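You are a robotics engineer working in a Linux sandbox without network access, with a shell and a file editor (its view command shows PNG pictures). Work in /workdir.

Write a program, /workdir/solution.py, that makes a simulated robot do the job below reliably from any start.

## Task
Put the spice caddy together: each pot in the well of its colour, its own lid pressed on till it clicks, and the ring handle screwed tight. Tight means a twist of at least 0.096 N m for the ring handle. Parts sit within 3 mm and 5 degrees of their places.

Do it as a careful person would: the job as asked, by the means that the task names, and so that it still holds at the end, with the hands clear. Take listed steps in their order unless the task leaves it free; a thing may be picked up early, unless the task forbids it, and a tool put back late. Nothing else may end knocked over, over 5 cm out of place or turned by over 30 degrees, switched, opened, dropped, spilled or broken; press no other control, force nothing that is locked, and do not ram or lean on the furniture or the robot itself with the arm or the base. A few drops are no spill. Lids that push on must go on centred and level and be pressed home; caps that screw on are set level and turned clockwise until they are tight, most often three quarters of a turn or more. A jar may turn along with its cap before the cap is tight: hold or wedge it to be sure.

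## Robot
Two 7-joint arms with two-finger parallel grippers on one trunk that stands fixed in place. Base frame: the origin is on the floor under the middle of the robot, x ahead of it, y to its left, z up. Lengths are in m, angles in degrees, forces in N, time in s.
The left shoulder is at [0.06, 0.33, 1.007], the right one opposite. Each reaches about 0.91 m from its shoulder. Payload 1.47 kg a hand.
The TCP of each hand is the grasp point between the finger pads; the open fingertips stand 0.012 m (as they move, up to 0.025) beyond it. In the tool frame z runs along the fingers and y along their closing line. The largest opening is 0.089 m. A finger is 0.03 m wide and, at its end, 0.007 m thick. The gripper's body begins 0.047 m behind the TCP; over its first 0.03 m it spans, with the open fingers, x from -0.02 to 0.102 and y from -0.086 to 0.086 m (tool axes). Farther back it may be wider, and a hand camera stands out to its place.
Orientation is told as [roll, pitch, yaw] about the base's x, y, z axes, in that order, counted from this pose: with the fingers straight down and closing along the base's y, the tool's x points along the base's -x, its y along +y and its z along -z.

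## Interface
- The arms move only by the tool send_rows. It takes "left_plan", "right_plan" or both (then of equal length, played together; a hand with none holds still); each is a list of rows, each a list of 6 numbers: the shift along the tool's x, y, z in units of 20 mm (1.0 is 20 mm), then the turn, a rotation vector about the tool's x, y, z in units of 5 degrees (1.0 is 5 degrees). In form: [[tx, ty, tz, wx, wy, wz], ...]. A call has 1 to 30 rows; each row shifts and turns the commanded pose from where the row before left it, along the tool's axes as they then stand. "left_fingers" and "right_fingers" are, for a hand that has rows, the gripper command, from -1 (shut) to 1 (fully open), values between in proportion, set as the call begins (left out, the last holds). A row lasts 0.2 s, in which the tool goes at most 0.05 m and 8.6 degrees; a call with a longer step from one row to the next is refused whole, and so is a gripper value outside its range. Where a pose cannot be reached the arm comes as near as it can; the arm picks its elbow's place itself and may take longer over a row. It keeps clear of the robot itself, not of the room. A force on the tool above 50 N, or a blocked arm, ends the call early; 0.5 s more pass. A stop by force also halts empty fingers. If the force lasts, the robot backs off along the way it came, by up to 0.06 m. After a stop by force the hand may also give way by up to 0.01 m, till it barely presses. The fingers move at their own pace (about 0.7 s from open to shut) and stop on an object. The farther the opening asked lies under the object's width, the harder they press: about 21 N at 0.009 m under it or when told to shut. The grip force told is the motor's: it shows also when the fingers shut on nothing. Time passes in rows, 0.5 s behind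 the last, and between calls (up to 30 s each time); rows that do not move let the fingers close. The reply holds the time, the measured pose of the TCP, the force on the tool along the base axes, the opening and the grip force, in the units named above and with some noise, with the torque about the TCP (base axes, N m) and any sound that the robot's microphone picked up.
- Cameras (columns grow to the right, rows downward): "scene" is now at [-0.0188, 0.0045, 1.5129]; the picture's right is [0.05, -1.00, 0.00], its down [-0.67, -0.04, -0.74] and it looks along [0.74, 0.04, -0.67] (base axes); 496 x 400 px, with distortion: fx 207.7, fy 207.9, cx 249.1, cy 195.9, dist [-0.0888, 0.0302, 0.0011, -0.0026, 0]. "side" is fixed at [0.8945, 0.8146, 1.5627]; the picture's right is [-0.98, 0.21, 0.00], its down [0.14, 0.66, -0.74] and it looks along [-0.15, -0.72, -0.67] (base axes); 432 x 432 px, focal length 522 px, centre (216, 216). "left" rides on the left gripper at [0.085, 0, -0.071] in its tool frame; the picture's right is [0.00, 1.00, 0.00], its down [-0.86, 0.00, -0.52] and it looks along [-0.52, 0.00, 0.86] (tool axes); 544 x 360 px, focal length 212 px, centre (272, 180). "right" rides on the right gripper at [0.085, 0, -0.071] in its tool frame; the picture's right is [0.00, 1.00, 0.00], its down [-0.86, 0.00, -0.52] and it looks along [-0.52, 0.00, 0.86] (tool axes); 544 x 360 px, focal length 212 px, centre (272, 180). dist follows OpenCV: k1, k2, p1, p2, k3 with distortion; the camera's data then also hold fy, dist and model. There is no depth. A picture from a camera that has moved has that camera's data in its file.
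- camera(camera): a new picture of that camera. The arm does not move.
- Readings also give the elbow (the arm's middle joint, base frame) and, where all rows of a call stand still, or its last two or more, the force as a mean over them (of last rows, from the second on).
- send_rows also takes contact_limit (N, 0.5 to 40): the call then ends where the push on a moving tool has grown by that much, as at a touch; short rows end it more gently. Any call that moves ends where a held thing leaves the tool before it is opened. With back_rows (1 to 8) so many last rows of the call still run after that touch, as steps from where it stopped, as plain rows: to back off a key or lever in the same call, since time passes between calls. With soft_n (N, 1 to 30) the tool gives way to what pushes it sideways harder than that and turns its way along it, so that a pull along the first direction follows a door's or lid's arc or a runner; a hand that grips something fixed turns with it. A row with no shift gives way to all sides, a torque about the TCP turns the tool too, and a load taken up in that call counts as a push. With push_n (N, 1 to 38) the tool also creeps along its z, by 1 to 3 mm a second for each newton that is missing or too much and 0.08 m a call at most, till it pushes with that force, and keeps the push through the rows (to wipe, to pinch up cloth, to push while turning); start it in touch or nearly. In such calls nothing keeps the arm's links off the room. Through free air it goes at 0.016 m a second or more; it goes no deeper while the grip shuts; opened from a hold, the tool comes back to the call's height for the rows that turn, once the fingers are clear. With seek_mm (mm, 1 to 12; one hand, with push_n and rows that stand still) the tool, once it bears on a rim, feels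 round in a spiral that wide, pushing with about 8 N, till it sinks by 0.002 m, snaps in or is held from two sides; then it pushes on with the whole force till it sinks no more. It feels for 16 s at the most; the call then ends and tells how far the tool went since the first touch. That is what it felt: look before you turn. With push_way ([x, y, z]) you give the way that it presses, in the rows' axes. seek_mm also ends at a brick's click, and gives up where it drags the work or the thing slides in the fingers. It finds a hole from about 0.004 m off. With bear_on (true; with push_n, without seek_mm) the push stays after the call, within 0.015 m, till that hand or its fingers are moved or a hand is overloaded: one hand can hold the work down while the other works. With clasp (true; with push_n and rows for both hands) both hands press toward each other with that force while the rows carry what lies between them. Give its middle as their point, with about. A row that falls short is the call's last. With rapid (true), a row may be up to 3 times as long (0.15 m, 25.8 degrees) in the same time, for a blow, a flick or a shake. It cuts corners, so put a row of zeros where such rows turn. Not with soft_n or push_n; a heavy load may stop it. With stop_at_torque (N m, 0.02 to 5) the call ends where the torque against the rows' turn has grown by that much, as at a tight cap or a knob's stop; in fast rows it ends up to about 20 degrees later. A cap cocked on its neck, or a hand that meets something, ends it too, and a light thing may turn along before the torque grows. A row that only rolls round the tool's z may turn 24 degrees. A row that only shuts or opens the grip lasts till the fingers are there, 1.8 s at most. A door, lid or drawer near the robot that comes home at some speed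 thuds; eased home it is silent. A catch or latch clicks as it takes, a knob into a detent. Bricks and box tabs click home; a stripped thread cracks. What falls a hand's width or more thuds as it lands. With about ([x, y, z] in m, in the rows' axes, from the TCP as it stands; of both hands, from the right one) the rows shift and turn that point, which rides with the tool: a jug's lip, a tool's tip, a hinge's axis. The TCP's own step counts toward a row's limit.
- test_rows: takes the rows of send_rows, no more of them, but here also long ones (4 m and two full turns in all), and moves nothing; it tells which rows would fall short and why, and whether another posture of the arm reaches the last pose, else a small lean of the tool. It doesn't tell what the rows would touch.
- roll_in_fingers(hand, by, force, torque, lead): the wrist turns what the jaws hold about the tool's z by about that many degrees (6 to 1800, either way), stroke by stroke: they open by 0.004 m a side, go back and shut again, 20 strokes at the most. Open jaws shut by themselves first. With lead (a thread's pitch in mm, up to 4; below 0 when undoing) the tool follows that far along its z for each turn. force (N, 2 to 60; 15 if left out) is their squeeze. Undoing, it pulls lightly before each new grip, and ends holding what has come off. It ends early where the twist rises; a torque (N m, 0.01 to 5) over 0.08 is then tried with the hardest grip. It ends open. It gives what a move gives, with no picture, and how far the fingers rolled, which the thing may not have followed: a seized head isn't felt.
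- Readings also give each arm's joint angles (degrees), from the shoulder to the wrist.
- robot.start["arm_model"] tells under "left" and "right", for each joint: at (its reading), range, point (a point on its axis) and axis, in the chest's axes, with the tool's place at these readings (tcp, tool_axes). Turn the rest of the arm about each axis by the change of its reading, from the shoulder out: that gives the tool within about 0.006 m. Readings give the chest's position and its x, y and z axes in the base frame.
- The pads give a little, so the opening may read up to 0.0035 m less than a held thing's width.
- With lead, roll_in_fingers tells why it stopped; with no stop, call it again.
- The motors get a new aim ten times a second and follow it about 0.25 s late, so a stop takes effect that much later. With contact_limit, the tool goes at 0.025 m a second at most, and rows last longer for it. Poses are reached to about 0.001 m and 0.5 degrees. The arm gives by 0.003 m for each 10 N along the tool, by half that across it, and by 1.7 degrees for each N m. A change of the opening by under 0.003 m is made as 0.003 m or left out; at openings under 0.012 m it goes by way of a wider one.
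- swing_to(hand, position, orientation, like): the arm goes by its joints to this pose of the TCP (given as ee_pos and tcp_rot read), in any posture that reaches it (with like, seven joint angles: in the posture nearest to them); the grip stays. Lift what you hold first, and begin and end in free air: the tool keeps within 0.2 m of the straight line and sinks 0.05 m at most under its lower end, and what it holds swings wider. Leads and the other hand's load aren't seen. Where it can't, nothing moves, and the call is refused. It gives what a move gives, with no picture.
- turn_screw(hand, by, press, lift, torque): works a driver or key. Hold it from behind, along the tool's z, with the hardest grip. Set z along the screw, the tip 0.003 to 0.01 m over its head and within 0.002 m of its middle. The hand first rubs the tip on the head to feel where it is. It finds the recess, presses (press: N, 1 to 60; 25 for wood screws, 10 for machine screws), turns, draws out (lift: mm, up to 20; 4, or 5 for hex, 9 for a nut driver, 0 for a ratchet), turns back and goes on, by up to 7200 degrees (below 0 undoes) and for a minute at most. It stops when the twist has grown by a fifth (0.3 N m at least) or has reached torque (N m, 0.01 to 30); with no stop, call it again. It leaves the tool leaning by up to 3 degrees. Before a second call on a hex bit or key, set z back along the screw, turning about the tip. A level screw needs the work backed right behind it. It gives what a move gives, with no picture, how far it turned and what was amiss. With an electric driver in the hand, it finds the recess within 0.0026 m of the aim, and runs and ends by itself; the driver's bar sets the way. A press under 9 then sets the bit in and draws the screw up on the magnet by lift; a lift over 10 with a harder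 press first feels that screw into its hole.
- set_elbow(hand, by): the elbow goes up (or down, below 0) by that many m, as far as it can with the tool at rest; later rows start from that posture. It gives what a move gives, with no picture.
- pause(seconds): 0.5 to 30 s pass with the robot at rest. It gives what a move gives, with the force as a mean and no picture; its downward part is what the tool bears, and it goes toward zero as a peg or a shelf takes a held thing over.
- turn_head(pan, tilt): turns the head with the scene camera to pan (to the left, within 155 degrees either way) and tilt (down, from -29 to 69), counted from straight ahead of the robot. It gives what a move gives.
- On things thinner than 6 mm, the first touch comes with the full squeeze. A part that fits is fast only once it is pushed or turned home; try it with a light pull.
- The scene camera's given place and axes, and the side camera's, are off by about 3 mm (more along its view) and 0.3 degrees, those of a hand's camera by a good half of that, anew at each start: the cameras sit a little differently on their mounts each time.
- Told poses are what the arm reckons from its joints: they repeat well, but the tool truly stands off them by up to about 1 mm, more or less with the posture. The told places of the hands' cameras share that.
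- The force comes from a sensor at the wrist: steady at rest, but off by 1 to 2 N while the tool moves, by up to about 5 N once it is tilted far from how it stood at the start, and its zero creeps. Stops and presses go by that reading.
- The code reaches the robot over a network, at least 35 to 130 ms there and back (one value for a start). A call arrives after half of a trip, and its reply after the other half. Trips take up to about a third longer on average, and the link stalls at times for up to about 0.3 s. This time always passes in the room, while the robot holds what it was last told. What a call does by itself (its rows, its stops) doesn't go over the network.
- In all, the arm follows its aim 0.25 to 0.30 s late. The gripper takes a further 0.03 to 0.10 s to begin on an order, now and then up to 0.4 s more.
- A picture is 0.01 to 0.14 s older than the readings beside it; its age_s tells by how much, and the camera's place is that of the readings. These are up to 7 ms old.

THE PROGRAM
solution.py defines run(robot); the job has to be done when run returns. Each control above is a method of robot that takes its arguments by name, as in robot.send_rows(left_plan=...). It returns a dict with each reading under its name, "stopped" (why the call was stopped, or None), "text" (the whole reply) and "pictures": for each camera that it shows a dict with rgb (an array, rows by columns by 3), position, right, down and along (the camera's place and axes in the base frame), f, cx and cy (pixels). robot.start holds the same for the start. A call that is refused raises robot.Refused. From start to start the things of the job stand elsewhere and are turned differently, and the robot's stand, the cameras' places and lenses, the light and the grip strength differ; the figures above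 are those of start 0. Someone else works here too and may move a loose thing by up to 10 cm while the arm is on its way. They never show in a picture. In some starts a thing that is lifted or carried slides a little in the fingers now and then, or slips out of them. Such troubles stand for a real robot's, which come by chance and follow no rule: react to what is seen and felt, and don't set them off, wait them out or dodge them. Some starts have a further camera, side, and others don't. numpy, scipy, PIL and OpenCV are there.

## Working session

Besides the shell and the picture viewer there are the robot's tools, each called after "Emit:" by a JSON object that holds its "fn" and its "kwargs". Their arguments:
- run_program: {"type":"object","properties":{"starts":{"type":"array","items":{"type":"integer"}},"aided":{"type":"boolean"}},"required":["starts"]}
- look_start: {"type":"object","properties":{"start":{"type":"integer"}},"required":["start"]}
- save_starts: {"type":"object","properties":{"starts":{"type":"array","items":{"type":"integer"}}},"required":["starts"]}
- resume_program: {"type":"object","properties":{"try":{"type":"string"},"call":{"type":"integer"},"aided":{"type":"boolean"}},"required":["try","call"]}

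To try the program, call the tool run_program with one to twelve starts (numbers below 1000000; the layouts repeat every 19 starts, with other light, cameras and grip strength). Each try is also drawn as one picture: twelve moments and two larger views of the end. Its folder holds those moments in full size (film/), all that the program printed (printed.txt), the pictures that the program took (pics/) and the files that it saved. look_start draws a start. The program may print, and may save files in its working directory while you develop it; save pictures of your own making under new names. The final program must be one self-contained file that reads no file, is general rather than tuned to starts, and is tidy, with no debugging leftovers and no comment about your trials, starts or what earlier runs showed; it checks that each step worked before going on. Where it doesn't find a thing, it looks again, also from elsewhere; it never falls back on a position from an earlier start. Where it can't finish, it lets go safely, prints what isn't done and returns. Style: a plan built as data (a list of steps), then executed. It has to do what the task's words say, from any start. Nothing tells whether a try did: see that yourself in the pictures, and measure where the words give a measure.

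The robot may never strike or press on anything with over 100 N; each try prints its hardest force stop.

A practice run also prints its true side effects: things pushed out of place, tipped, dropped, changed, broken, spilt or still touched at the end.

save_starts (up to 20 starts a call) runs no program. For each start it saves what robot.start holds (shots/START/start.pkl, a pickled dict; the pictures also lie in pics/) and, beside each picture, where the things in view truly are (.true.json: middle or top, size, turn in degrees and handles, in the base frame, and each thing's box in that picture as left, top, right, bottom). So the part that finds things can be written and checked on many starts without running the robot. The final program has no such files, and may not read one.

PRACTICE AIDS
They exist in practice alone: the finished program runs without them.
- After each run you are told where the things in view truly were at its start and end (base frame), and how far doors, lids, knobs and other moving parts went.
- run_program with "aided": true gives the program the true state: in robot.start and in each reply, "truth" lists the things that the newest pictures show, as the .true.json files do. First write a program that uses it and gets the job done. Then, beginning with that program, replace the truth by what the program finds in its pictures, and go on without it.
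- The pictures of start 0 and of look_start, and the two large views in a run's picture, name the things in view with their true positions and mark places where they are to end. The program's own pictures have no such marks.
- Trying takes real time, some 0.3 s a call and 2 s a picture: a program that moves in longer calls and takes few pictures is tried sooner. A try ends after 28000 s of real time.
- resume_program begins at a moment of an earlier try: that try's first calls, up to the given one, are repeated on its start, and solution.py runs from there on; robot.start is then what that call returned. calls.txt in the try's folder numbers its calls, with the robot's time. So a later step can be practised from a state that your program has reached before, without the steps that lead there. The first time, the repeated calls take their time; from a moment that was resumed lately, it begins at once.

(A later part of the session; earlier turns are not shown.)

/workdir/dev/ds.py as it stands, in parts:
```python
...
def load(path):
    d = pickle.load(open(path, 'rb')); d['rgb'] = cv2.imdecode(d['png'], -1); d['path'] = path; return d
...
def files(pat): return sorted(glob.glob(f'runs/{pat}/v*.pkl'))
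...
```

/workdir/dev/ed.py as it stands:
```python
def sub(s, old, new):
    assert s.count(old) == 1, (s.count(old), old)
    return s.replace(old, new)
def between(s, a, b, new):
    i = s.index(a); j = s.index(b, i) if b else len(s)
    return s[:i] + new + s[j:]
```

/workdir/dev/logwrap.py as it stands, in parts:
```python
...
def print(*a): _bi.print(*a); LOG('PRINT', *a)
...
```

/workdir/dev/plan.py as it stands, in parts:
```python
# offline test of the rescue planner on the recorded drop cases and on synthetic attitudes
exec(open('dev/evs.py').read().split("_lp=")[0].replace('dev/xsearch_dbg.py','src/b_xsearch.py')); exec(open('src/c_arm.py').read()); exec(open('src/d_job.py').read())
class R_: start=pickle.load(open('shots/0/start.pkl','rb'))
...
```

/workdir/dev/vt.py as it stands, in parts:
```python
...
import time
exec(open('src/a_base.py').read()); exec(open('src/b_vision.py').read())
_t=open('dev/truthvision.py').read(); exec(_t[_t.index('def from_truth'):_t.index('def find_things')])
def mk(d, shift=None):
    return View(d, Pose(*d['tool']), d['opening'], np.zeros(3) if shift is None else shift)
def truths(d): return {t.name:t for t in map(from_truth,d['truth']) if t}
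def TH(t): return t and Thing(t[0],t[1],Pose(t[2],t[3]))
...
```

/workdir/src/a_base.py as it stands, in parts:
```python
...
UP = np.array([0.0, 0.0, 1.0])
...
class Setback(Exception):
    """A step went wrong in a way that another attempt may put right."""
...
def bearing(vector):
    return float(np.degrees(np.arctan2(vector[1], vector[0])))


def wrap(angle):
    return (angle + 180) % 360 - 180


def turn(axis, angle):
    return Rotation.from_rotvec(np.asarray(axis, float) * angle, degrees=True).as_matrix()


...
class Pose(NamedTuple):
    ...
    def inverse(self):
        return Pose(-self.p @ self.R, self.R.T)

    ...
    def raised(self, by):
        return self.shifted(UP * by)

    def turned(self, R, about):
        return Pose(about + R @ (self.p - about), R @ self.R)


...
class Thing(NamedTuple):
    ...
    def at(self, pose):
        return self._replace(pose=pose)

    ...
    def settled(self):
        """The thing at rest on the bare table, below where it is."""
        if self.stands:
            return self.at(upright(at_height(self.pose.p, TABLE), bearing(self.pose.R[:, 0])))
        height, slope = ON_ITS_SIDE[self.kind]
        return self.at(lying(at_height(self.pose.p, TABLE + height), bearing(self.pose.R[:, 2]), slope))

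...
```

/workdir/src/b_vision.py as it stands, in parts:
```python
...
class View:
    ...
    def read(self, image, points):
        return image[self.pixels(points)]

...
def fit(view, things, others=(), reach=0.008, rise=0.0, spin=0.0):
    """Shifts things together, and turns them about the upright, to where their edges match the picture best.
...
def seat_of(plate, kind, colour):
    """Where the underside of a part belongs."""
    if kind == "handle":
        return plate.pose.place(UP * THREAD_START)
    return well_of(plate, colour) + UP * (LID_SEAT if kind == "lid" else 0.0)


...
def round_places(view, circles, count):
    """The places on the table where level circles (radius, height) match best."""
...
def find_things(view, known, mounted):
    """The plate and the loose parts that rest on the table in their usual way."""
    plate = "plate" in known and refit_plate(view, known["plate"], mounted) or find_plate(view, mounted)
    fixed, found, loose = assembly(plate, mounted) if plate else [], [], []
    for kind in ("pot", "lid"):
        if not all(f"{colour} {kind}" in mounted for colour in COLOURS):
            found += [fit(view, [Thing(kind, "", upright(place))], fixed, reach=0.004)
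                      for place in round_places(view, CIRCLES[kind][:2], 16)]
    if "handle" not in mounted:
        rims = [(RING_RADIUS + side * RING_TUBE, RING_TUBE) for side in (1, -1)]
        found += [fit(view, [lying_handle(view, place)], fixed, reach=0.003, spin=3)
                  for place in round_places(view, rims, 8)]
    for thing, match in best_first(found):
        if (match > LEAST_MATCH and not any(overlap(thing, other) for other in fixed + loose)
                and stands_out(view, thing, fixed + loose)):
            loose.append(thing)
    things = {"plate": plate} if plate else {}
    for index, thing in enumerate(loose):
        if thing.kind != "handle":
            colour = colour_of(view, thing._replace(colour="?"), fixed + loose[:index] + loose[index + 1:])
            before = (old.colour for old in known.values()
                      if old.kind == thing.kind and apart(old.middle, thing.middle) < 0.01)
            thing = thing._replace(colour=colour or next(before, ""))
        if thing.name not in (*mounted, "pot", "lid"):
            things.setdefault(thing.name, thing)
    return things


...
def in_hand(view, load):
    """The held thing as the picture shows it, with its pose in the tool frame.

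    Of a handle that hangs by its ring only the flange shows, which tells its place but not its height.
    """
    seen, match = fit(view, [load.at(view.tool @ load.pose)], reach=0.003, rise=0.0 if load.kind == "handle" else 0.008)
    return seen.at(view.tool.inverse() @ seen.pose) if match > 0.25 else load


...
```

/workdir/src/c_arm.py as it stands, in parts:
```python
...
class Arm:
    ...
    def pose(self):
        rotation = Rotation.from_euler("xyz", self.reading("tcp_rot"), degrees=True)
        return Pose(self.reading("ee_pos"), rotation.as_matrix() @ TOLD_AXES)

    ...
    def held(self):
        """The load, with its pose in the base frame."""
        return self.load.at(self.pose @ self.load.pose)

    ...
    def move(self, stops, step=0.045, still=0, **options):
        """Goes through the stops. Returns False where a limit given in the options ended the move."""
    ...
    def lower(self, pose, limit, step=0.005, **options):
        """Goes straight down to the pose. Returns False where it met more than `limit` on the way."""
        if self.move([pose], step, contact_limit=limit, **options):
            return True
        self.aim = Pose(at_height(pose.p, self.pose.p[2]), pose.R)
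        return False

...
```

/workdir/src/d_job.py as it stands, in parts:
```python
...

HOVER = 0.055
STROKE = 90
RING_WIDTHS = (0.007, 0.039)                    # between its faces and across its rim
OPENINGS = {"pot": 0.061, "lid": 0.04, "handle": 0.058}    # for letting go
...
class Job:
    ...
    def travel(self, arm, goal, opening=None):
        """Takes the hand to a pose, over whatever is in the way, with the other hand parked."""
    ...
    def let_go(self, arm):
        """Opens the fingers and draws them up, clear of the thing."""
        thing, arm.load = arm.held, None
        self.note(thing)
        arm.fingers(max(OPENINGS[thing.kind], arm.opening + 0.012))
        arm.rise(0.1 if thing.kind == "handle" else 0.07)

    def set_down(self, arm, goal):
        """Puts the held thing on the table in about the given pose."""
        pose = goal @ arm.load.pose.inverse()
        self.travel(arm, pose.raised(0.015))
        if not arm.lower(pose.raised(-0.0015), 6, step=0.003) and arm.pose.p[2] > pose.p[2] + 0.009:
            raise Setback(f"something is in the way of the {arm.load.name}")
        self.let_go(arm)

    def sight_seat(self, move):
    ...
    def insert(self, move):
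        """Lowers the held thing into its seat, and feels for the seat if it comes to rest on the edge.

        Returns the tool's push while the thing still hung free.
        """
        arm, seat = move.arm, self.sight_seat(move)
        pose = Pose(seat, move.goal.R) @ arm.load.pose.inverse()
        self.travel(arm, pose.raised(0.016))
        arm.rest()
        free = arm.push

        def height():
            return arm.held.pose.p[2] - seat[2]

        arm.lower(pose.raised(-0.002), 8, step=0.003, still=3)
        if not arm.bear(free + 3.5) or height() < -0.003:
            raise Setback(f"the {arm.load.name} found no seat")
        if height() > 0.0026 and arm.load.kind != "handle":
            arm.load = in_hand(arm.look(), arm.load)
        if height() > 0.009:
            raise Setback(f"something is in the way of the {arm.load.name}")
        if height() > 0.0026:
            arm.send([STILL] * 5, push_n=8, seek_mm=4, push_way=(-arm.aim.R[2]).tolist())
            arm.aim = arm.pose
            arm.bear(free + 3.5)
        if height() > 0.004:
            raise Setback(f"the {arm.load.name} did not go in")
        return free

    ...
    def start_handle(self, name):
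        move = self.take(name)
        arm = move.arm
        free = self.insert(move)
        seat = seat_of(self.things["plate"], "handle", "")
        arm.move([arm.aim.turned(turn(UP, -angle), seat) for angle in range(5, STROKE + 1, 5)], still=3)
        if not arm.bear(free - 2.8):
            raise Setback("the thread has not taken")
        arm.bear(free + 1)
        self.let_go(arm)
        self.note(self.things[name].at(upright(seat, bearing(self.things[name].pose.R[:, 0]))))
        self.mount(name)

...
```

```bash
cd /workdir && sed -n '299,332p' runs/027_start11/log.txt | cut -c1-235 | sed 's/ J \[[^]]*\]//'; for s in 17 1; do grep -n 'in_hand handle' -A20 runs/027_start$s/log.txt | cut -c1-235 | sed 's/ J \[[^]]*\]//'; done
```

```text
   V refine handle stands m=0.47 err [-0.0, -0.2, 0.0] yaw -0.8 tilt 0
212 fingers<pick<take l t=391.0 [620.8, -173.8, 850.2] [0.0, 20.2, 166.6] F [-0.1, 0.1, 0.0] Mz -0.01 o 0.0063 {'fingers': -1.0}  
213 glide<pick<take l t=392.5 [620.9, -173.9, 880.3] [0.1, 20.2, 166.6] F [-0.1, -0.2, -1.2] Mz 0.0 o 0.0063   
214 glide<travel<sight_seat l t=395.1 [631.5, 1.5, 939.2] [-0.3, 20.2, -157.2] F [0.0, 0.0, -1.1] Mz 0.0 o 0.0063   
215 camera left sight_seat<insert<start_handle 
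   V in_hand handle  m=0.41 err [2.7, 0.1, 5.0] yaw -1.5 tilt 2
   V refit_plate plate stands m=0.59 err [-0.6, -0.5, 0.0] yaw 0.1 tilt 0
216 glide<travel<insert l t=398.3 [714.8, 38.9, 879.2] [0.0, 20.1, -157.0] F [-0.2, -0.1, -1.0] Mz 0.0 o 0.0063   cpu=0.6
217 rest<insert<start_handle l t=399.6 [714.9, 38.8, 879.4] [0.0, 20.1, -157.1] F [-0.2, 0.0, -1.3] Mz 0.0 o 0.0063   
218 lower<insert<start_handle l t=401.9 [716.4, 39.2, 867.5] [0.1, 20.4, -156.9] F [0.4, 0.3, 0.3] Mz 0.0 o 0.0063 {'contact_limit': 8} ["stopped in row 9 (left hand): the force on the tool changed by as
219 bear<insert<start_handle l t=403.4 [716.4, 39.2, 867.5] [0.1, 20.4, -156.9] F [0.2, 0.2, 2.5] Mz 0.01 o 0.0063   
220 insert<start_handle<action l t=420.4 [714.0, 46.2, 866.9] [0.3, 21.3, -157.8] F [0.8, -1.5, 5.8] Mz -0.02 o 0.0063 {'push_n': 8, 'seek_mm': 4} ['the left tool went since the first touch: [-0.0024, 0.
221 bear<insert<start_handle l t=421.9 [714.0, 46.2, 866.9] [0.3, 21.4, -157.9] F [2.9, -2.4, 3.4] Mz 0.01 o 0.0063   
222 bear<insert<start_handle l t=423.3 [714.0, 46.3, 866.9] [0.3, 21.3, -157.9] F [3.6, -2.6, 2.2] Mz 0.01 o 0.0063   
223 start_handle<action l t=428.2 [724.8, 51.8, 867.1] [0.9, 21.1, 112.2] F [-9.8, 3.6, 6.7] Mz -0.05 o 0.0063   
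224 bear<start_handle<action l t=429.7 [724.8, 51.8, 867.1] [0.9, 21.2, 112.2] F [-6.8, 2.7, 3.1] Mz -0.06 o 0.0063   
225 bear<start_handle<action l t=431.1 [724.9, 51.7, 867.1] [0.9, 21.1, 112.3] F [-4.8, 1.8, -0.6] Mz -0.06 o 0.0063   
226 bear<start_handle<action l t=432.6 [724.9, 51.7, 867.2] [1.0, 21.0, 112.3] F [-3.5, 1.4, -2.9] Mz -0.05 o 0.0063   
227 bear<start_handle<action l t=434.0 [725.0, 51.6, 867.2] [1.0, 20.9, 112.3] F [-2.7, 1.1, -4.2] Mz -0.06 o 0.0063   
228 bear<start_handle<action l t=435.4 [725.0, 51.6, 867.2] [1.0, 20.9, 112.3] F [-4.0, 1.6, -1.9] Mz -0.04 o 0.0063   
229 bear<start_handle<action l t=436.9 [725.0, 51.6, 867.2] [1.0, 20.9, 112.3] F [-4.4, 1.9, -0.4] Mz -0.04 o 0.0063   
230 fingers<let_go<start_handle l t=438.6 [724.6, 51.5, 866.6] [0.9, 20.9, 112.3] F [0.3, 0.0, -0.2] Mz -0.04 o 0.058 {'fingers': 0.3}  
231 glide<rise<let_go l t=440.2 [728.0, 51.4, 969.8] [0.6, 21.1, 112.2] F [0.3, -0.5, 0.1] Mz -0.04 o 0.058   
232 glide<rise<let_go l t=441.2 [728.4, 49.3, 967.4] [0.7, 21.1, 112.2] F [0.0, -0.1, -0.2] Mz -0.03 o 0.058   
===== screw the ring handle tight
233 glide<travel<look_from l t=445.2 [568.1, 120.2, 1047.3] [0.0, 28.0, 179.9] F [-0.1, -0.3, -0.2] Mz 0.01 o 0.0888 {'fingers': 1.0}  
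234 camera left look_from<survey<find 
   V found {'plate': [727, 47]}
235 glide<travel<reach_for_ring l t=448.0 [722.2, 45.3, 916.9] [0.3, 20.0, -159.2] F [0.0, -0.2, -0.3] Mz 0.01 o 0.0888 {'fingers': 1.0}  
236 camera left reach_for_ring<screw_handle<action 
   V refit_plate plate stands m=0.59 err [0.1, -0.8, 0.0] yaw 0.3 tilt 0
237 glide<reach_for_ring<screw_handle l t=449.8 [722.2, 44.5, 907.1] [-0.2, 20.1, -159.4] F [0.5, 0.0, -0.3] Mz 0.02 o 0.058 {'fingers': 0.3}  cpu=0.6
238 lower<reach_for_ring<screw_handle l t=452.2 [722.3, 44.4, 861.9] [-0.2, 20.1, -159.4] F [0.0, 0.0, 0.0] Mz 0.01 o 0.058 {'contact_limit': 8}  
239 rest<screw_handle<action l t=453.4 [722.3, 44.5, 862.2] [-0.2, 20.1, -159.4] F [0.0, -0.1, 0.0] Mz 0.01 o 0.058   
284:   V in_hand handle  m=0.35 err [-0.7, 0.9, 0.2] yaw 3.2 tilt 0
285-   V refit_plate plate stands m=0.62 err [-1.9, 1.2, 0.0] yaw 0.4 tilt 0
286-202 glide<travel<insert l t=350.0 [670.4, 166.8, 877.8] [0.3, 19.7, -153.3] F [-0.4, -0.7, -1.3] Mz 0.02 o 0.0062   
287-203 rest<insert<start_handle l t=351.1 [670.5, 166.9, 878.1] [0.2, 19.7, -153.3] F [-0.3, -0.8, -1.2] Mz 0.03 o 0.0062   
288-204 lower<insert<start_handle l t=353.5 [671.5, 166.6, 862.6] [0.0, 19.9, -153.4] F [0.9, -0.9, 2.4] Mz 0.02 o 0.0062 {'contact_limit': 8}  
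289-205 start_handle<action l t=358.3 [673.2, 172.0, 862.2] [-0.3, 20.1, 116.4] F [4.5, 0.0, 2.8] Mz 0.05 o 0.0062   
290-206 bear<start_handle<action l t=359.7 [673.1, 172.0, 862.2] [-0.2, 20.1, 116.5] F [6.9, -0.4, -1.4] Mz 0.06 o 0.0062   
291-207 bear<start_handle<action l t=361.1 [672.5, 172.1, 862.3] [-0.2, 20.0, 116.5] F [6.0, -0.9, -2.3] Mz 0.09 o 0.0062   
292-208 bear<start_handle<action l t=362.5 [671.5, 172.1, 862.4] [-0.1, 19.8, 116.5] F [5.8, -0.3, -3.5] Mz 0.07 o 0.0062   
293-209 bear<start_handle<action l t=363.8 [671.5, 172.1, 862.4] [-0.1, 19.8, 116.5] F [4.6, -0.4, -0.4] Mz 0.07 o 0.0062   
294-210 fingers<let_go<start_handle l t=365.9 [671.1, 171.8, 862.0] [0.0, 19.8, 116.4] F [-0.4, -0.7, 0.8] Mz 0.04 o 0.0577 {'fingers': 0.3}  
295-211 glide<rise<let_go l t=367.4 [670.8, 171.7, 963.6] [0.0, 19.8, 116.4] F [-0.3, -0.6, 0.8] Mz 0.03 o 0.0577   
296-===== screw the ring handle tight
297-212 glide<travel<look_from l t=371.4 [568.0, 319.4, 1048.2] [-0.1, 28.0, 179.9] F [-0.2, -0.9, 0.1] Mz 0.06 o 0.0889 {'fingers': 1.0}  
298-213 camera left look_from<survey<find 
299-   V found {'plate': [673, 170]}
300-214 glide<travel<reach_for_ring l t=374.3 [668.5, 166.5, 917.0] [0.0, 20.0, -149.5] F [-0.3, -0.8, 0.0] Mz 0.03 o 0.0889 {'fingers': 1.0}  cpu=0.5
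301-215 camera left reach_for_ring<screw_handle<action 
302-   V refit_plate plate stands m=0.64 err [-1.1, 0.4, 0.0] yaw -0.2 tilt 0
303-216 glide<reach_for_ring<screw_handle l t=376.0 [666.9, 167.1, 907.4] [0.0, 20.0, -149.5] F [-0.7, -0.4, -0.3] Mz 0.01 o 0.0577 {'fingers': 0.3}  cpu=0.6
304-217 lower<reach_for_ring<screw_handle l t=378.5 [667.8, 167.1, 862.8] [0.0, 19.9, -149.5] F [-0.5, -0.7, -0.1] Mz 0.01 o 0.0577 {'contact_limit': 8}  
310:   V in_hand handle  m=0.46 err [0.6, 0.7, 0.1] yaw -1.2 tilt 1
311-   V refit_plate plate stands m=0.55 err [1.8, 0.3, 0.0] yaw 0.1 tilt 0
312-221 glide<travel<insert r t=420.6 [678.5, -62.3, 879.4] [-0.1, 20.1, -110.2] F [-0.3, -0.1, -1.2] Mz -0.02 o 0.0064   cpu=0.6
313-222 rest<insert<start_handle r t=421.7 [678.6, -62.2, 879.1] [-0.1, 20.1, -110.2] F [-0.2, -0.2, -1.1] Mz -0.01 o 0.0064   
314-223 lower<insert<start_handle r t=423.9 [677.9, -61.5, 863.1] [-0.1, 20.1, -110.2] F [-0.7, -0.3, -0.3] Mz 0.0 o 0.0064 {'contact_limit': 8} ["stopped in row 8 (right hand): the force on the tool c
315-224 bear<insert<start_handle r t=425.3 [677.9, -61.5, 863.0] [-0.1, 20.1, -110.2] F [-0.7, 0.0, 2.3] Mz -0.02 o 0.0064   
316-225 start_handle<action r t=430.0 [674.8, -54.9, 863.7] [-0.1, 20.3, 159.6] F [3.3, 1.2, 3.6] Mz 0.02 o 0.0064   
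317-226 bear<start_handle<action r t=431.4 [674.7, -54.9, 863.7] [-0.2, 20.3, 159.6] F [5.2, 2.4, -0.6] Mz 0.02 o 0.0064   
318-227 bear<start_handle<action r t=432.8 [674.7, -55.0, 863.7] [-0.2, 20.3, 159.6] F [6.5, 3.4, -3.6] Mz 0.01 o 0.0064   
319-228 bear<start_handle<action r t=434.1 [674.7, -55.0, 863.7] [-0.2, 20.3, 159.6] F [5.3, 2.7, -0.8] Mz 0.02 o 0.0064   
320-229 fingers<let_go<start_handle r t=436.3 [674.8, -54.9, 863.9] [-0.1, 20.2, 159.5] F [0.9, -0.4, 0.0] Mz 0.01 o 0.0576 {'fingers': 0.3}  
321-230 glide<rise<let_go r t=437.7 [674.4, -53.9, 964.9] [0.3, 20.2, 160.2] F [1.1, -0.1, -0.1] Mz -0.01 o 0.0576   
322-231 glide<rise<let_go r t=438.6 [674.6, -55.3, 963.4] [-0.2, 20.0, 159.5] F [1.1, -0.2, 0.1] Mz 0.0 o 0.0576   
323-===== screw the ring handle tight
324-232 glide<travel<look_from r t=441.0 [569.0, -120.2, 1047.6] [0.2, 27.7, -180.0] F [1.1, 0.1, 0.0] Mz 0.01 o 0.0888 {'fingers': 1.0}  
325-233 camera right look_from<survey<find 
326-   V found {'plate': [681, -57]}
327-234 glide<park<travel r t=444.4 [469.5, -439.9, 1069.8] [-0.2, 30.9, 179.7] F [1.6, 0.0, 0.0] Mz 0.02 o 0.0888   cpu=0.6
328-235 glide<travel<reach_for_ring l t=448.5 [674.3, -55.6, 917.6] [-0.1, 19.9, 157.9] F [0.2, -0.5, 0.2] Mz 0.03 o 0.0888 {'fingers': 1.0}  
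329-236 glide<travel<reach_for_ring l t=449.5 [675.5, -54.4, 918.9] [0.5, 20.1, 158.6] F [0.2, -0.3, 0.3] Mz 0.02 o 0.0888 {'fingers': 1.0}  
330-237 camera left reach_for_ring<screw_handle<action 
```

```bash
cd /workdir && python3 - <<'EOF'
exec(open('dev/ed.py').read())
s=open('src/b_vision.py').read()
s=sub(s,'''                  for place in round_places(view, rims, 8)]
''','''                  for place in round_places(view, rims, 8)]
        if "handle" in known and known["handle"].stands:
            found.append(fit(view, [known["handle"].settled()], fixed, spin=9))
''')
s=between(s,'''    seen, match = fit(view, [load.at(view.tool @ load.pose)], reach=0.003''','''    return seen.at(view.tool.inverse()''','''    slide = 0.0 if load.kind == "handle" else 0.008
    seen, match = fit(view, [load.at((view.tool @ load.pose).raised(-slide))], reach=0.003, rise=1.5 * slide)
''')
open('src/b_vision.py','w').write(s)
s=open('src/d_job.py').read()
s=sub(s,'''        self.travel(arm, pose.raised(0.015))
        if not arm.lower(pose.raised(-0.0015), 6, step=0.003) and arm.pose.p[2] > pose.p[2] + 0.009:
            raise Setback(f"something is in the way of the {arm.load.name}")
        self.let_go(arm)
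''','''        self.travel(arm, pose.raised(FEEL_FROM))
        arm.lower(pose.raised(-0.0015), 6, step=0.003)
        self.let_go(arm)
''')
s=sub(s,"        self.travel(arm, pose.raised(0.016))\n","        self.travel(arm, pose.raised(FEEL_FROM))\n")
s=sub(s,"HOVER = 0.055\n","HOVER = 0.055\nFEEL_FROM = 0.03                                # a load may have slid in the fingers, so it comes down by feel\n")
s=sub(s,'''        if height() > 0.009:
            raise Setback(f"something is in the way of the {arm.load.name}")
''','''        if height() > 0.009:
            raise Setback(f"the {arm.load.name} has slid in the fingers, or something is in its way")
''')
s=sub(s,"        seat = seat_of(self.things[\"plate\"], \"handle\", \"\")\n        arm.move([arm.aim.turned(turn(UP, -angle), seat) for","        seat, axis = seat_of(self.things[\"plate\"], \"handle\", \"\"), arm.held.pose.p\n        arm.move([arm.aim.turned(turn(UP, -angle), axis) for")
open('src/d_job.py','w').write(s)
EOF
cat > dev/t.py <<'EOF'
exec(open('dev/vt.py').read())
for n in (320,325,327,329,392,394):
    try: d=load(f'runs/027_start14/v{n:03d}.pkl')
    except Exception: continue
    v=mk(d,d['shift']); K={TH(x).name:TH(x) for x in d['things']}; T=truths(d).get('handle')
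    if n==320: H=K['handle']
    if n<330: K['handle']=H
    r=find_things(v,K,d['mounted']); h=r.get('handle')
    print(n,d['who'],K['handle'].stands,fit(v,[K['handle'].settled()],[],spin=9)[1],h and (h.stands,((h.middle-T.middle)*1e3).round(1),wrap(bearing(h.pose.R[:,0])-bearing(T.pose.R[:,0]))))
E=[]
for f in files('027*')+files('017*'):
    d=pickle.load(open(f,'rb'))
    if not(d.get('load') and d['load'][0]!='handle' and d['truth']): continue
    d=load(f); v=mk(d,d['shift']); L=TH(d['load']); T=truths(d).get(L.name)
    if T is None: continue
    t=in_hand(v,L); t=t.at(v.tool@t.pose); e=(t.middle-T.middle)*1e3; E.append(e)
    if abs(e).max()>2: print(f,L.name,e.round(1))
print(len(E),np.mean(E,0),np.std(E,0))
EOF
python3 dev/t.py
```

```text
320 look_from<survey<find True 0.17420657 None
325 look_from<survey<find True 0.18258233 None
327 look_from<survey<find True 0.12290086 None
329 look_from<survey<find True 0.17175484 (np.False_, array([  4.5,  38.5, -44.7]), 23.50320402761048)
394 look_from<survey<find True 0.46492687 (np.True_, array([-1.3,  1.1,  0. ]), -1.4870330522595623)
runs/027_start1/v048.pkl white pot [2.  1.  2.9]
runs/027_start1/v133.pkl white lid [1.3 1.4 2.8]
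runs/027_start1/v139.pkl white lid [0.5 1.1 3.7]
runs/027_start1/v194.pkl green lid [0.8 1.  2.7]
runs/027_start18/v039.pkl white pot [ 1.2  2.8 -0.2]
runs/027_start18/v075.pkl green pot [ 0.4  2.1 -0.3]
136 [-0.0055  0.078   0.2802] [0.6564 0.7273 0.9317]
```

```bash
cd /workdir && sed -i 's/fit(view, \[known\["handle"\].settled()\], fixed, spin=9)/fit(view, [known["handle"].settled()], fixed, reach=0.03, spin=15)/' src/b_vision.py && sed -i 's/\[\],spin=9)/[],reach=.03,spin=15)/; /^E=\[\]/,$d' dev/t.py && time python3 dev/t.py
```

```text
320 look_from<survey<find True 0.437699 (np.True_, array([-1.7,  2. ,  0. ]), -1.0845968260347263)
325 look_from<survey<find True 0.46305335 (np.True_, array([ 0.8, -0.6,  0. ]), -1.3960158051512508)
327 look_from<survey<find True 0.37430653 (np.True_, array([0.8, 0.1, 0. ]), 0.7353639175067315)
329 look_from<survey<find True 0.61566246 (np.True_, array([ 0.5, -1.8, -0. ]), 0.3867612213981033)
394 look_from<survey<find True 0.46492687 (np.True_, array([-1.3,  1.1,  0. ]), -1.4870330522595623)
real	0m7.665s
user	0m11.875s
sys	0m1.029s
```

```bash
cd /workdir && cat > dev/sum <<'EOF'
for r in "$@"; do echo "## $r"; grep -n 'PICK.*lean\|PRINT\|DROP\|SEARCH\|finds\|Traceback\|Error' runs/$r/log.txt | grep -v 'tilt 31 roll -\?0 head -\?[0-9]* -> tilt 31 roll -\?0 .* lean 0 at .* 0.7[58][48]' | grep -v 'PICK handle.*spin 0.0\|is together' | cut -c1-170; done
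EOF
sh dev/mk logwrap
```

```text
(no output)
```

Emit:
{"fn": "run_program", "kwargs": {"starts": [14,41,42,43,44,45,46,48,50,54], "aided": true}}

```text
start 14: the program ran to its end; ended at 793 s after 398 calls; force stops 0; side effects: none; picture: runs/028_start14/film.png
truly, at the start (base frame, m): caddy plate middle [0.726, 0.154, 0.758], turned -76.0 degrees; red spice pot middle [0.576, 0.406, 0.77], turned -61.0 degrees; green spice pot middle [0.733, 0.413, 0.77], turned -63.0 degrees; blue spice pot middle [0.571, 0.298, 0.77], turned -63.0 degrees; white spice pot middle [0.693, 0.311, 0.77], turned -64.0 degrees; ring handle middle [0.553, -0.065, 0.757], turned 100.0 degrees; red pot lid middle [0.796, -0.068, 0.769], turned -83.0 degrees; green pot lid middle [0.617, -0.014, 0.769], turned -97.0 degrees; blue pot lid middle [0.666, -0.136, 0.769], turned -160.0 degrees; white pot lid middle [0.706, -0.015, 0.769], turned -76.0 degrees
truly, at the end (base frame, m): caddy plate middle [0.725, 0.154, 0.758], turned -77.0 degrees; red spice pot middle [0.683, 0.181, 0.774], turned -95.0 degrees; green spice pot middle [0.699, 0.112, 0.774], turned -112.0 degrees; blue spice pot middle [0.767, 0.128, 0.774], turned -79.0 degrees; white spice pot middle [0.752, 0.197, 0.774], turned -165.0 degrees; ring handle middle [0.725, 0.154, 0.811], turned -148.0 degrees; red pot lid middle [0.683, 0.181, 0.807], turned -57.0 degrees; green pot lid middle [0.699, 0.112, 0.807], turned -97.0 degrees; blue pot lid middle [0.767, 0.128, 0.807], turned -130.0 degrees; white pot lid middle [0.752, 0.197, 0.807], turned -62.0 degrees; plain brass plate middle [0.75, -0.31, 0.76], turned 0.0 degrees
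put the white pot in its well: the left arm stopped: stopped in row 14 (left hand): the held thing left the tool; the commanded pose is now the measured one
put the white pot in its well: the left arm stopped: stopped in row 4 (left hand): the held thing left the tool; the commanded pose is now the measured one
put the green pot in its well: the left arm stopped: stopped in row 8 (left hand): the held thing left the tool; the commanded pose is now the measured one
The spice caddy is together.

start 41: the program ran to its end; ended at 671 s after 352 calls; force stops 0; side effects: none; picture: runs/028_start41/film.png
truly, at the start (base frame, m): caddy plate middle [0.707, 0.072, 0.758], turned -90.0 degrees; red spice pot middle [0.56, 0.287, 0.77], turned -76.0 degrees; green spice pot middle [0.783, 0.273, 0.77], turned -71.0 degrees; blue spice pot middle [0.566, 0.089, 0.77], turned -60.0 degrees; white spice pot middle [0.678, 0.206, 0.77], turned -108.0 degrees; ring handle middle [0.769, -0.13, 0.757], turned -167.0 degrees; red pot lid middle [0.661, -0.113, 0.769], turned 138.0 degrees; green pot lid middle [0.57, -0.134, 0.769], turned -67.0 degrees; blue pot lid middle [0.759, -0.241, 0.769], turned 111.0 degrees; white pot lid middle [0.623, -0.247, 0.769], turned 152.0 degrees
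truly, at the end (base frame, m): caddy plate middle [0.707, 0.072, 0.758], turned -90.0 degrees; red spice pot middle [0.672, 0.108, 0.774], turned -92.0 degrees; green spice pot middle [0.672, 0.036, 0.774], turned -57.0 degrees; blue spice pot middle [0.743, 0.036, 0.774], turned -61.0 degrees; white spice pot middle [0.743, 0.107, 0.774], turned -169.0 degrees; ring handle middle [0.707, 0.072, 0.811], turned 20.0 degrees; red pot lid middle [0.672, 0.108, 0.807], turned 153.0 degrees; green pot lid middle [0.672, 0.036, 0.807], turned -52.0 degrees; blue pot lid middle [0.743, 0.036, 0.807], turned 110.0 degrees; white pot lid middle [0.743, 0.107, 0.807], turned -179.0 degrees; water jug middle [0.65, 0.7, 0.855], turned -160.0 degrees; plain brass plate middle [0.75, -0.41, 0.76], turned 0.0 degrees
press the blue lid on: the right arm stopped: stopped in row 4 (right hand): the held thing left the tool; the commanded pose is now the measured one
set the ring handle on the stud: the fingers did not get the handle
The spice caddy is together.

start 42: the program ran to its end; ended at 629 s after 326 calls; force stops 0; side effects: none; picture: runs/028_start42/film.png
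truly, at the start (base frame, m): caddy plate middle [0.706, 0.059, 0.758], turned -101.0 degrees; red spice pot middle [0.553, 0.301, 0.77], turned -76.0 degrees; green spice pot middle [0.823, 0.274, 0.77], turned -86.0 degrees; blue spice pot middle [0.555, 0.136, 0.77], turned -108.0 degrees; white spice pot middle [0.744, 0.231, 0.77], turned -85.0 degrees; ring handle middle [0.75, -0.147, 0.757], turned 54.0 degrees; red pot lid middle [0.632, -0.133, 0.769], turned -127.0 degrees; green pot lid middle [0.541, -0.21, 0.769], turned 92.0 degrees; blue pot lid middle [0.621, -0.247, 0.769], turned 43.0 degrees; white pot lid middle [0.705, -0.258, 0.769], turned 84.0 degrees
truly, at the end (base frame, m): caddy plate middle [0.705, 0.06, 0.758], turned -101.0 degrees; red spice pot middle [0.678, 0.102, 0.774], turned -91.0 degrees; green spice pot middle [0.664, 0.032, 0.774], turned -87.0 degrees; blue spice pot middle [0.733, 0.017, 0.774], turned -123.0 degrees; white spice pot middle [0.748, 0.087, 0.774], turned -24.0 degrees; ring handle middle [0.705, 0.06, 0.811], turned 20.0 degrees; red pot lid middle [0.678, 0.102, 0.807], turned -129.0 degrees; green pot lid middle [0.664, 0.032, 0.807], turned 107.0 degrees; blue pot lid middle [0.733, 0.017, 0.807], turned 58.0 degrees; white pot lid middle [0.748, 0.087, 0.807], turned 114.0 degrees; water jug middle [0.65, 0.7, 0.855], turned -160.0 degrees; plain brass plate middle [0.75, -0.41, 0.76], turned 0.0 degrees
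press the red lid on: the red lid is not where it was
The spice caddy is together.

start 43: the program ran to its end; ended at 702 s after 349 calls; force stops 0; side effects: none; picture: runs/028_start43/film.png
truly, at the start (base frame, m): caddy plate middle [0.715, 0.031, 0.758], turned -100.0 degrees; red spice pot middle [0.611, 0.296, 0.77], turned -84.0 degrees; green spice pot middle [0.738, 0.308, 0.77], turned -105.0 degrees; blue spice pot middle [0.561, 0.181, 0.77], turned -87.0 degrees; white spice pot middle [0.671, 0.211, 0.77], turned -62.0 degrees; ring handle middle [0.533, -0.255, 0.757], turned -180.0 degrees; red pot lid middle [0.736, -0.156, 0.769], turned -95.0 degrees; green pot lid middle [0.661, -0.107, 0.769], turned 1.0 degrees; blue pot lid middle [0.745, -0.236, 0.769], turned -24.0 degrees; white pot lid middle [0.642, -0.253, 0.769], turned 72.0 degrees; plain brass plate middle [0.75, -0.41, 0.76], turned 0.0 degrees
truly, at the end (base frame, m): caddy plate middle [0.715, 0.032, 0.758], turned -100.0 degrees; red spice pot middle [0.686, 0.073, 0.774], turned -99.0 degrees; green spice pot middle [0.675, 0.003, 0.774], turned -106.0 degrees; blue spice pot middle [0.744, -0.009, 0.774], turned -103.0 degrees; white spice pot middle [0.756, 0.06, 0.774], turned -63.0 degrees; ring handle middle [0.715, 0.032, 0.811], turned 20.0 degrees; red pot lid middle [0.686, 0.073, 0.807], turned -62.0 degrees; green pot lid middle [0.675, 0.003, 0.807], turned 15.0 degrees; blue pot lid middle [0.744, -0.009, 0.807], turned -11.0 degrees; white pot lid middle [0.756, 0.06, 0.807], turned 86.0 degrees; water jug middle [0.65, 0.7, 0.855], turned -160.0 degrees; plain brass plate middle [0.75, -0.41, 0.76], turned 0.0 degrees
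press the red lid on: the right arm stopped: stopped in row 11 (right hand): the held thing left the tool; the commanded pose is now the measured one
The spice caddy is together.

start 44: the program ran to its end; ended at 736 s after 374 calls; force stops 0; side effects: none; picture: runs/028_start44/film.png
truly, at the start (base frame, m): caddy plate middle [0.673, 0.04, 0.758], turned -107.0 degrees; red spice pot middle [0.626, 0.273, 0.77], turned -95.0 degrees; green spice pot middle [0.775, 0.268, 0.77], turned -113.0 degrees; blue spice pot middle [0.605, 0.204, 0.77], turned -90.0 degrees; white spice pot middle [0.709, 0.193, 0.77], turned -87.0 degrees; ring handle middle [0.698, -0.248, 0.757], turned 92.0 degrees; red pot lid middle [0.661, -0.146, 0.769], turned -145.0 degrees; green pot lid middle [0.564, -0.157, 0.769], turned -94.0 degrees; blue pot lid middle [0.758, -0.207, 0.769], turned 123.0 degrees; white pot lid middle [0.568, -0.269, 0.769], turned 177.0 degrees; water jug middle [0.65, 0.7, 0.855], turned -160.0 degrees
truly, at the end (base frame, m): caddy plate middle [0.672, 0.039, 0.758], turned -107.0 degrees; red spice pot middle [0.649, 0.084, 0.774], turned -126.0 degrees; green spice pot middle [0.628, 0.016, 0.774], turned -83.0 degrees; blue spice pot middle [0.696, -0.005, 0.774], turned -135.0 degrees; white spice pot middle [0.716, 0.063, 0.774], turned -28.0 degrees; ring handle middle [0.672, 0.039, 0.811], turned -105.0 degrees; red pot lid middle [0.649, 0.084, 0.807], turned -130.0 degrees; green pot lid middle [0.628, 0.016, 0.807], turned -79.0 degrees; blue pot lid middle [0.696, -0.005, 0.807], turned 78.0 degrees; white pot lid middle [0.716, 0.063, 0.807], turned -150.0 degrees; water jug middle [0.65, 0.7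, 0.855], turned -160.0 degrees; plain brass plate middle [0.75, -0.41, 0.76], turned 0.0 degrees
put the green pot in its well: the left arm stopped: stopped in row 4 (left hand): the held thing left the tool; the commanded pose is now the measured one
press the white lid on: the left arm stopped: stopped in row 4 (left hand): the held thing left the tool; the commanded pose is now the measured one
set the ring handle on the stud: the right arm stopped: stopped in row 4 (right hand): the held thing left the tool; the commanded pose is now the measured one
The spice caddy is together.

start 45: the program ran to its end; ended at 584 s after 303 calls; force stops 0; side effects: none; picture: runs/028_start45/film.png
truly, at the start (base frame, m): caddy plate middle [0.668, 0.045, 0.758], turned -102.0 degrees; red spice pot middle [0.631, 0.299, 0.77], turned -91.0 degrees; green spice pot middle [0.765, 0.298, 0.77], turned -78.0 degrees; blue spice pot middle [0.61, 0.208, 0.77], turned -60.0 degrees; white spice pot middle [0.755, 0.212, 0.77], turned -89.0 degrees; ring handle middle [0.773, -0.126, 0.757], turned -111.0 degrees; red pot lid middle [0.66, -0.11, 0.769], turned 177.0 degrees; green pot lid middle [0.569, -0.125, 0.769], turned -99.0 degrees; blue pot lid middle [0.787, -0.256, 0.769], turned -114.0 degrees; white pot lid middle [0.652, -0.235, 0.769], turned 174.0 degrees; water jug middle [0.65, 0.7, 0.855], turned -160.0 degrees
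truly, at the end (base frame, m): caddy plate middle [0.667, 0.045, 0.758], turned -102.0 degrees; red spice pot middle [0.639, 0.086, 0.774], turned -122.0 degrees; green spice pot middle [0.625, 0.017, 0.774], turned -80.0 degrees; blue spice pot middle [0.694, 0.003, 0.774], turned -75.0 degrees; white spice pot middle [0.708, 0.072, 0.774], turned -29.0 degrees; ring handle middle [0.667, 0.045, 0.811], turned -103.0 degrees; red pot lid middle [0.639, 0.086, 0.807], turned -167.0 degrees; green pot lid middle [0.625, 0.017, 0.807], turned -85.0 degrees; blue pot lid middle [0.694, 0.003, 0.807], turned -85.0 degrees; white pot lid middle [0.708, 0.072, 0.807], turned -156.0 degrees; water jug middle [0.65, 0.7, 0.855], turned -160.0 degrees; plain brass plate middle [0.75, -0.41, 0.76], turned 0.0 degrees
The spice caddy is together.

start 46: the program ran to its end; ended at 814 s after 390 calls; force stops 0; side effects: none; picture: runs/028_start46/film.png
truly, at the start (base frame, m): caddy plate middle [0.688, 0.057, 0.758], turned -94.0 degrees; red spice pot middle [0.613, 0.33, 0.77], turned -73.0 degrees; green spice pot middle [0.814, 0.311, 0.77], turned -118.0 degrees; blue spice pot middle [0.589, 0.253, 0.77], turned -98.0 degrees; white spice pot middle [0.7, 0.2, 0.77], turned -89.0 degrees; ring handle middle [0.74, -0.132, 0.757], turned -157.0 degrees; red pot lid middle [0.557, -0.117, 0.769], turned 170.0 degrees; green pot lid middle [0.747, -0.251, 0.769], turned -104.0 degrees; blue pot lid middle [0.644, -0.254, 0.769], turned -18.0 degrees; white pot lid middle [0.56, -0.249, 0.769], turned 49.0 degrees
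truly, at the end (base frame, m): caddy plate middle [0.689, 0.057, 0.758], turned -94.0 degrees; red spice pot middle [0.656, 0.095, 0.774], turned 176.0 degrees; green spice pot middle [0.651, 0.025, 0.774], turned -159.0 degrees; blue spice pot middle [0.721, 0.019, 0.774], turned 16.0 degrees; white spice pot middle [0.727, 0.09, 0.774], turned -149.0 degrees; ring handle middle [0.689, 0.057, 0.811], turned -100.0 degrees; red pot lid middle [0.656, 0.095, 0.807], turned -161.0 degrees; green pot lid middle [0.651, 0.025, 0.807], turned -74.0 degrees; blue pot lid middle [0.721, 0.019, 0.807], turned -3.0 degrees; white pot lid middle [0.727, 0.09, 0.807], turned 79.0 degrees; water jug middle [0.65, 0.7, 0.855], turned -160.0 degrees; plain brass plate middle [0.75, -0.41, 0.76], turned 0.0 degrees
put the blue pot in its well: the right arm stopped: stopped in row 4 (right hand): the held thing left the tool; the commanded pose is now the measured one
put the red pot in its well: the left arm stopped: stopped in row 8 (left hand): the held thing left the tool; the commanded pose is now the measured one
The spice caddy is together.

start 48: the program ran to its end; ended at 623 s after 328 calls; force stops 0; side effects: none; picture: runs/028_start48/film.png
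truly, at the start (base frame, m): caddy plate middle [0.756, 0.058, 0.758], turned -81.0 degrees; red spice pot middle [0.569, 0.288, 0.77], turned -112.0 degrees; green spice pot middle [0.65, 0.307, 0.77], turned -88.0 degrees; blue spice pot middle [0.59, 0.104, 0.77], turned -83.0 degrees; white spice pot middle [0.734, 0.204, 0.77], turned -66.0 degrees; ring handle middle [0.743, -0.092, 0.757], turned 170.0 degrees; red pot lid middle [0.619, -0.107, 0.769], turned -107.0 degrees; green pot lid middle [0.723, -0.196, 0.769], turned -6.0 degrees; blue pot lid middle [0.635, -0.24, 0.769], turned 74.0 degrees; white pot lid middle [0.542, -0.261, 0.769], turned -86.0 degrees
truly, at the end (base frame, m): caddy plate middle [0.756, 0.057, 0.758], turned -81.0 degrees; red spice pot middle [0.716, 0.086, 0.774], turned -127.0 degrees; green spice pot middle [0.727, 0.017, 0.774], turned -118.0 degrees; blue spice pot middle [0.797, 0.027, 0.774], turned -67.0 degrees; white spice pot middle [0.786, 0.097, 0.774], turned -112.0 degrees; ring handle middle [0.756, 0.057, 0.811], turned -156.0 degrees; red pot lid middle [0.716, 0.086, 0.807], turned -92.0 degrees; green pot lid middle [0.727, 0.017, 0.807], turned 9.0 degrees; blue pot lid middle [0.797, 0.027, 0.807], turned 103.0 degrees; white pot lid middle [0.786, 0.097, 0.807], turned -57.0 degrees; water jug middle [0.65, 0.7, 0.855], turned -160.0 degrees; plain brass plate middle [0.75, -0.41, 0.76], turned 0.0 degrees
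The spice caddy is together.

start 50: the program ran to its end; ended at 654 s after 321 calls; force stops 0; side effects: none; picture: runs/028_start50/film.png
truly, at the start (base frame, m): caddy plate middle [0.683, -0.072, 0.758], turned -65.0 degrees; red spice pot middle [0.6, 0.225, 0.77], turned -88.0 degrees; green spice pot middle [0.715, 0.216, 0.77], turned -89.0 degrees; blue spice pot middle [0.583, 0.148, 0.77], turned -88.0 degrees; white spice pot middle [0.703, 0.131, 0.77], turned -115.0 degrees; ring handle middle [0.656, -0.194, 0.762], turned 154.0 degrees; red pot lid middle [0.779, -0.25, 0.769], turned 103.0 degrees; green pot lid middle [0.63, -0.332, 0.769], turned 57.0 degrees; blue pot lid middle [0.746, -0.336, 0.769], turned -97.0 degrees; white pot lid middle [0.545, -0.355, 0.769], turned -174.0 degrees; water jug middle [0.65, 0.6, 0.855], turned -160.0 degrees
truly, at the end (base frame, m): caddy plate middle [0.682, -0.072, 0.758], turned -65.0 degrees; red spice pot middle [0.636, -0.055, 0.774], turned -103.0 degrees; green spice pot middle [0.665, -0.119, 0.774], turned -88.0 degrees; blue spice pot middle [0.73, -0.089, 0.774], turned -117.0 degrees; white spice pot middle [0.7, -0.025, 0.774], turned -147.0 degrees; ring handle middle [0.682, -0.072, 0.811], turned -110.0 degrees; red pot lid middle [0.636, -0.055, 0.807], turned 133.0 degrees; green pot lid middle [0.665, -0.119, 0.807], turned 72.0 degrees; blue pot lid middle [0.73, -0.089, 0.807], turned -82.0 degrees; white pot lid middle [0.7, -0.025, 0.807], turned -145.0 degrees; water jug middle [0.65, 0.6, 0.855], turned -160.0 degrees; plain brass plate middle [0.75, -0.51, 0.76], turned 0.0 degrees
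The spice caddy is together.

start 54: the program ran to its end; ended at 623 s after 332 calls; force stops 0; side effects: none; picture: runs/028_start54/film.png
truly, at the start (base frame, m): caddy plate middle [0.703, 0.088, 0.758], turned -76.0 degrees; red spice pot middle [0.571, 0.337, 0.77], turned -94.0 degrees; green spice pot middle [0.823, 0.253, 0.77], turned -82.0 degrees; blue spice pot middle [0.696, 0.328, 0.77], turned -96.0 degrees; white spice pot middle [0.725, 0.245, 0.77], turned -65.0 degrees; ring handle middle [0.745, -0.19, 0.757], turned 146.0 degrees; red pot lid middle [0.733, -0.093, 0.769], turned -93.0 degrees; green pot lid middle [0.539, -0.061, 0.769], turned 72.0 degrees; blue pot lid middle [0.64, -0.153, 0.769], turned 144.0 degrees; white pot lid middle [0.551, -0.163, 0.769], turned -126.0 degrees
truly, at the end (base frame, m): caddy plate middle [0.703, 0.087, 0.758], turned -77.0 degrees; red spice pot middle [0.661, 0.113, 0.774], turned -108.0 degrees; green spice pot middle [0.677, 0.045, 0.774], turned -112.0 degrees; blue spice pot middle [0.746, 0.061, 0.774], turned -111.0 degrees; white spice pot middle [0.73, 0.129, 0.774], turned -126.0 degrees; ring handle middle [0.703, 0.087, 0.811], turned -156.0 degrees; red pot lid middle [0.661, 0.113, 0.807], turned -78.0 degrees; green pot lid middle [0.677, 0.045, 0.807], turned 71.0 degrees; blue pot lid middle [0.746, 0.061, 0.807], turned 175.0 degrees; white pot lid middle [0.73, 0.129, 0.807], turned -96.0 degrees; plain brass plate middle [0.75, -0.36, 0.76], turned 0.0 degrees; water jug middle [0.65, 0.75, 0.855], turned -160.0 degrees
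press the blue lid on: the right arm stopped: stopped in row 5 (right hand): the held thing left the tool; the commanded pose is now the measured one
The spice caddy is together.
```

```bash
cd /workdir; sh dev/sum $(cd runs; ls -d 028*)
```

```text
## 028_start14
60:PRINT put the white pot in its well: the left arm stopped: stopped in row 14 (left hand): the held thing left the tool; the commanded pose is now the measured one
87:   V finds [(0.53, [719, 259, 770]), (0.53, [719, 259, 771])]
88:   V SEARCH white pot tilt 3 [719. 259. 770.]  [(3, [-0.1, 0.7, -0.5])]
89:   PICK white pot left cost 2.5 w=0.05 spin 0 tilt -0 roll 3 head -8 -> tilt 0 roll 0 head 0 lean 0 at [0.675 0.3   0.75 ]
113:PRINT put the white pot in its well: the left arm stopped: stopped in row 4 (left hand): the held thing left the tool; the commanded pose is now the measured one
193:PRINT put the green pot in its well: the left arm stopped: stopped in row 8 (left hand): the held thing left the tool; the commanded pose is now the measured one
## 028_start41
150:PRINT press the blue lid on: the right arm stopped: stopped in row 4 (right hand): the held thing left the tool; the commanded pose is now the measured one
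280:PRINT set the ring handle on the stud: the fingers did not get the handle
## 028_start42
195:PRINT press the red lid on: the red lid is not where it was
## 028_start43
197:PRINT press the red lid on: the right arm stopped: stopped in row 11 (right hand): the held thing left the tool; the commanded pose is now the measured one
229:   V finds [(0.47, [642, 42, 786]), (0.46, [642, 42, 786])]
230:   V SEARCH red lid tilt 33 [642.  42. 786.]  [(31, [-1.3, -0.2, -0.5])]
231:   PICK red lid left cost 3.9 w=0.016 spin 0 tilt 1 roll -33 head -48 -> tilt 0 roll 0 head -15 lean 0 at [0.6  0.15 0.75]
## 028_start44
114:PRINT put the green pot in its well: the left arm stopped: stopped in row 4 (left hand): the held thing left the tool; the commanded pose is now the measured one
160:   V finds [(0.56, [758, -208, 770]), (0.56, [758, -208, 770])]
161:   V SEARCH blue lid tilt 1 [ 758. -208.  770.]  [(0, [-0.2, -0.5, 0.5])]
162:   PICK blue lid right cost 2.7 w=0.016 spin 0 tilt 18 roll -1 head 60 -> tilt 17 roll 0 head 15 lean 0 at [ 0.725 -0.1    0.75 ]
215:PRINT press the white lid on: the left arm stopped: stopped in row 4 (left hand): the held thing left the tool; the commanded pose is now the measured one
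314:PRINT set the ring handle on the stud: the right arm stopped: stopped in row 4 (right hand): the held thing left the tool; the commanded pose is now the measured one
## 028_start45
## 028_start46
28:PRINT put the blue pot in its well: the right arm stopped: stopped in row 4 (right hand): the held thing left the tool; the commanded pose is now the measured one
118:PRINT put the red pot in its well: the left arm stopped: stopped in row 8 (left hand): the held thing left the tool; the commanded pose is now the measured one
153:   V finds [(0.44, [602, 262, 776]), (0.44, [602, 262, 776])]
154:   V SEARCH red pot tilt 90 [602. 262. 775.] rests [(89, [-0.5, 0.5, 0.3])]
155:   PICK red pot left cost 4.6 w=0.05 spin 0 tilt -22 roll 0 head 99 -> tilt 51 roll 0 head 0 lean 17 at [0.719 0.275 0.755]
## 028_start48
## 028_start50
252:   V finds [(0.47, [655, -194, 762]), (0.47, [655, -194, 762])]
253:   V SEARCH handle tilt 89 [ 655. -194.  762.]  [(89, [-1.0, -0.4, 0.5])]
## 028_start54
146:PRINT press the blue lid on: the right arm stopped: stopped in row 5 (right hand): the held thing left the tool; the commanded pose is now the measured one
```

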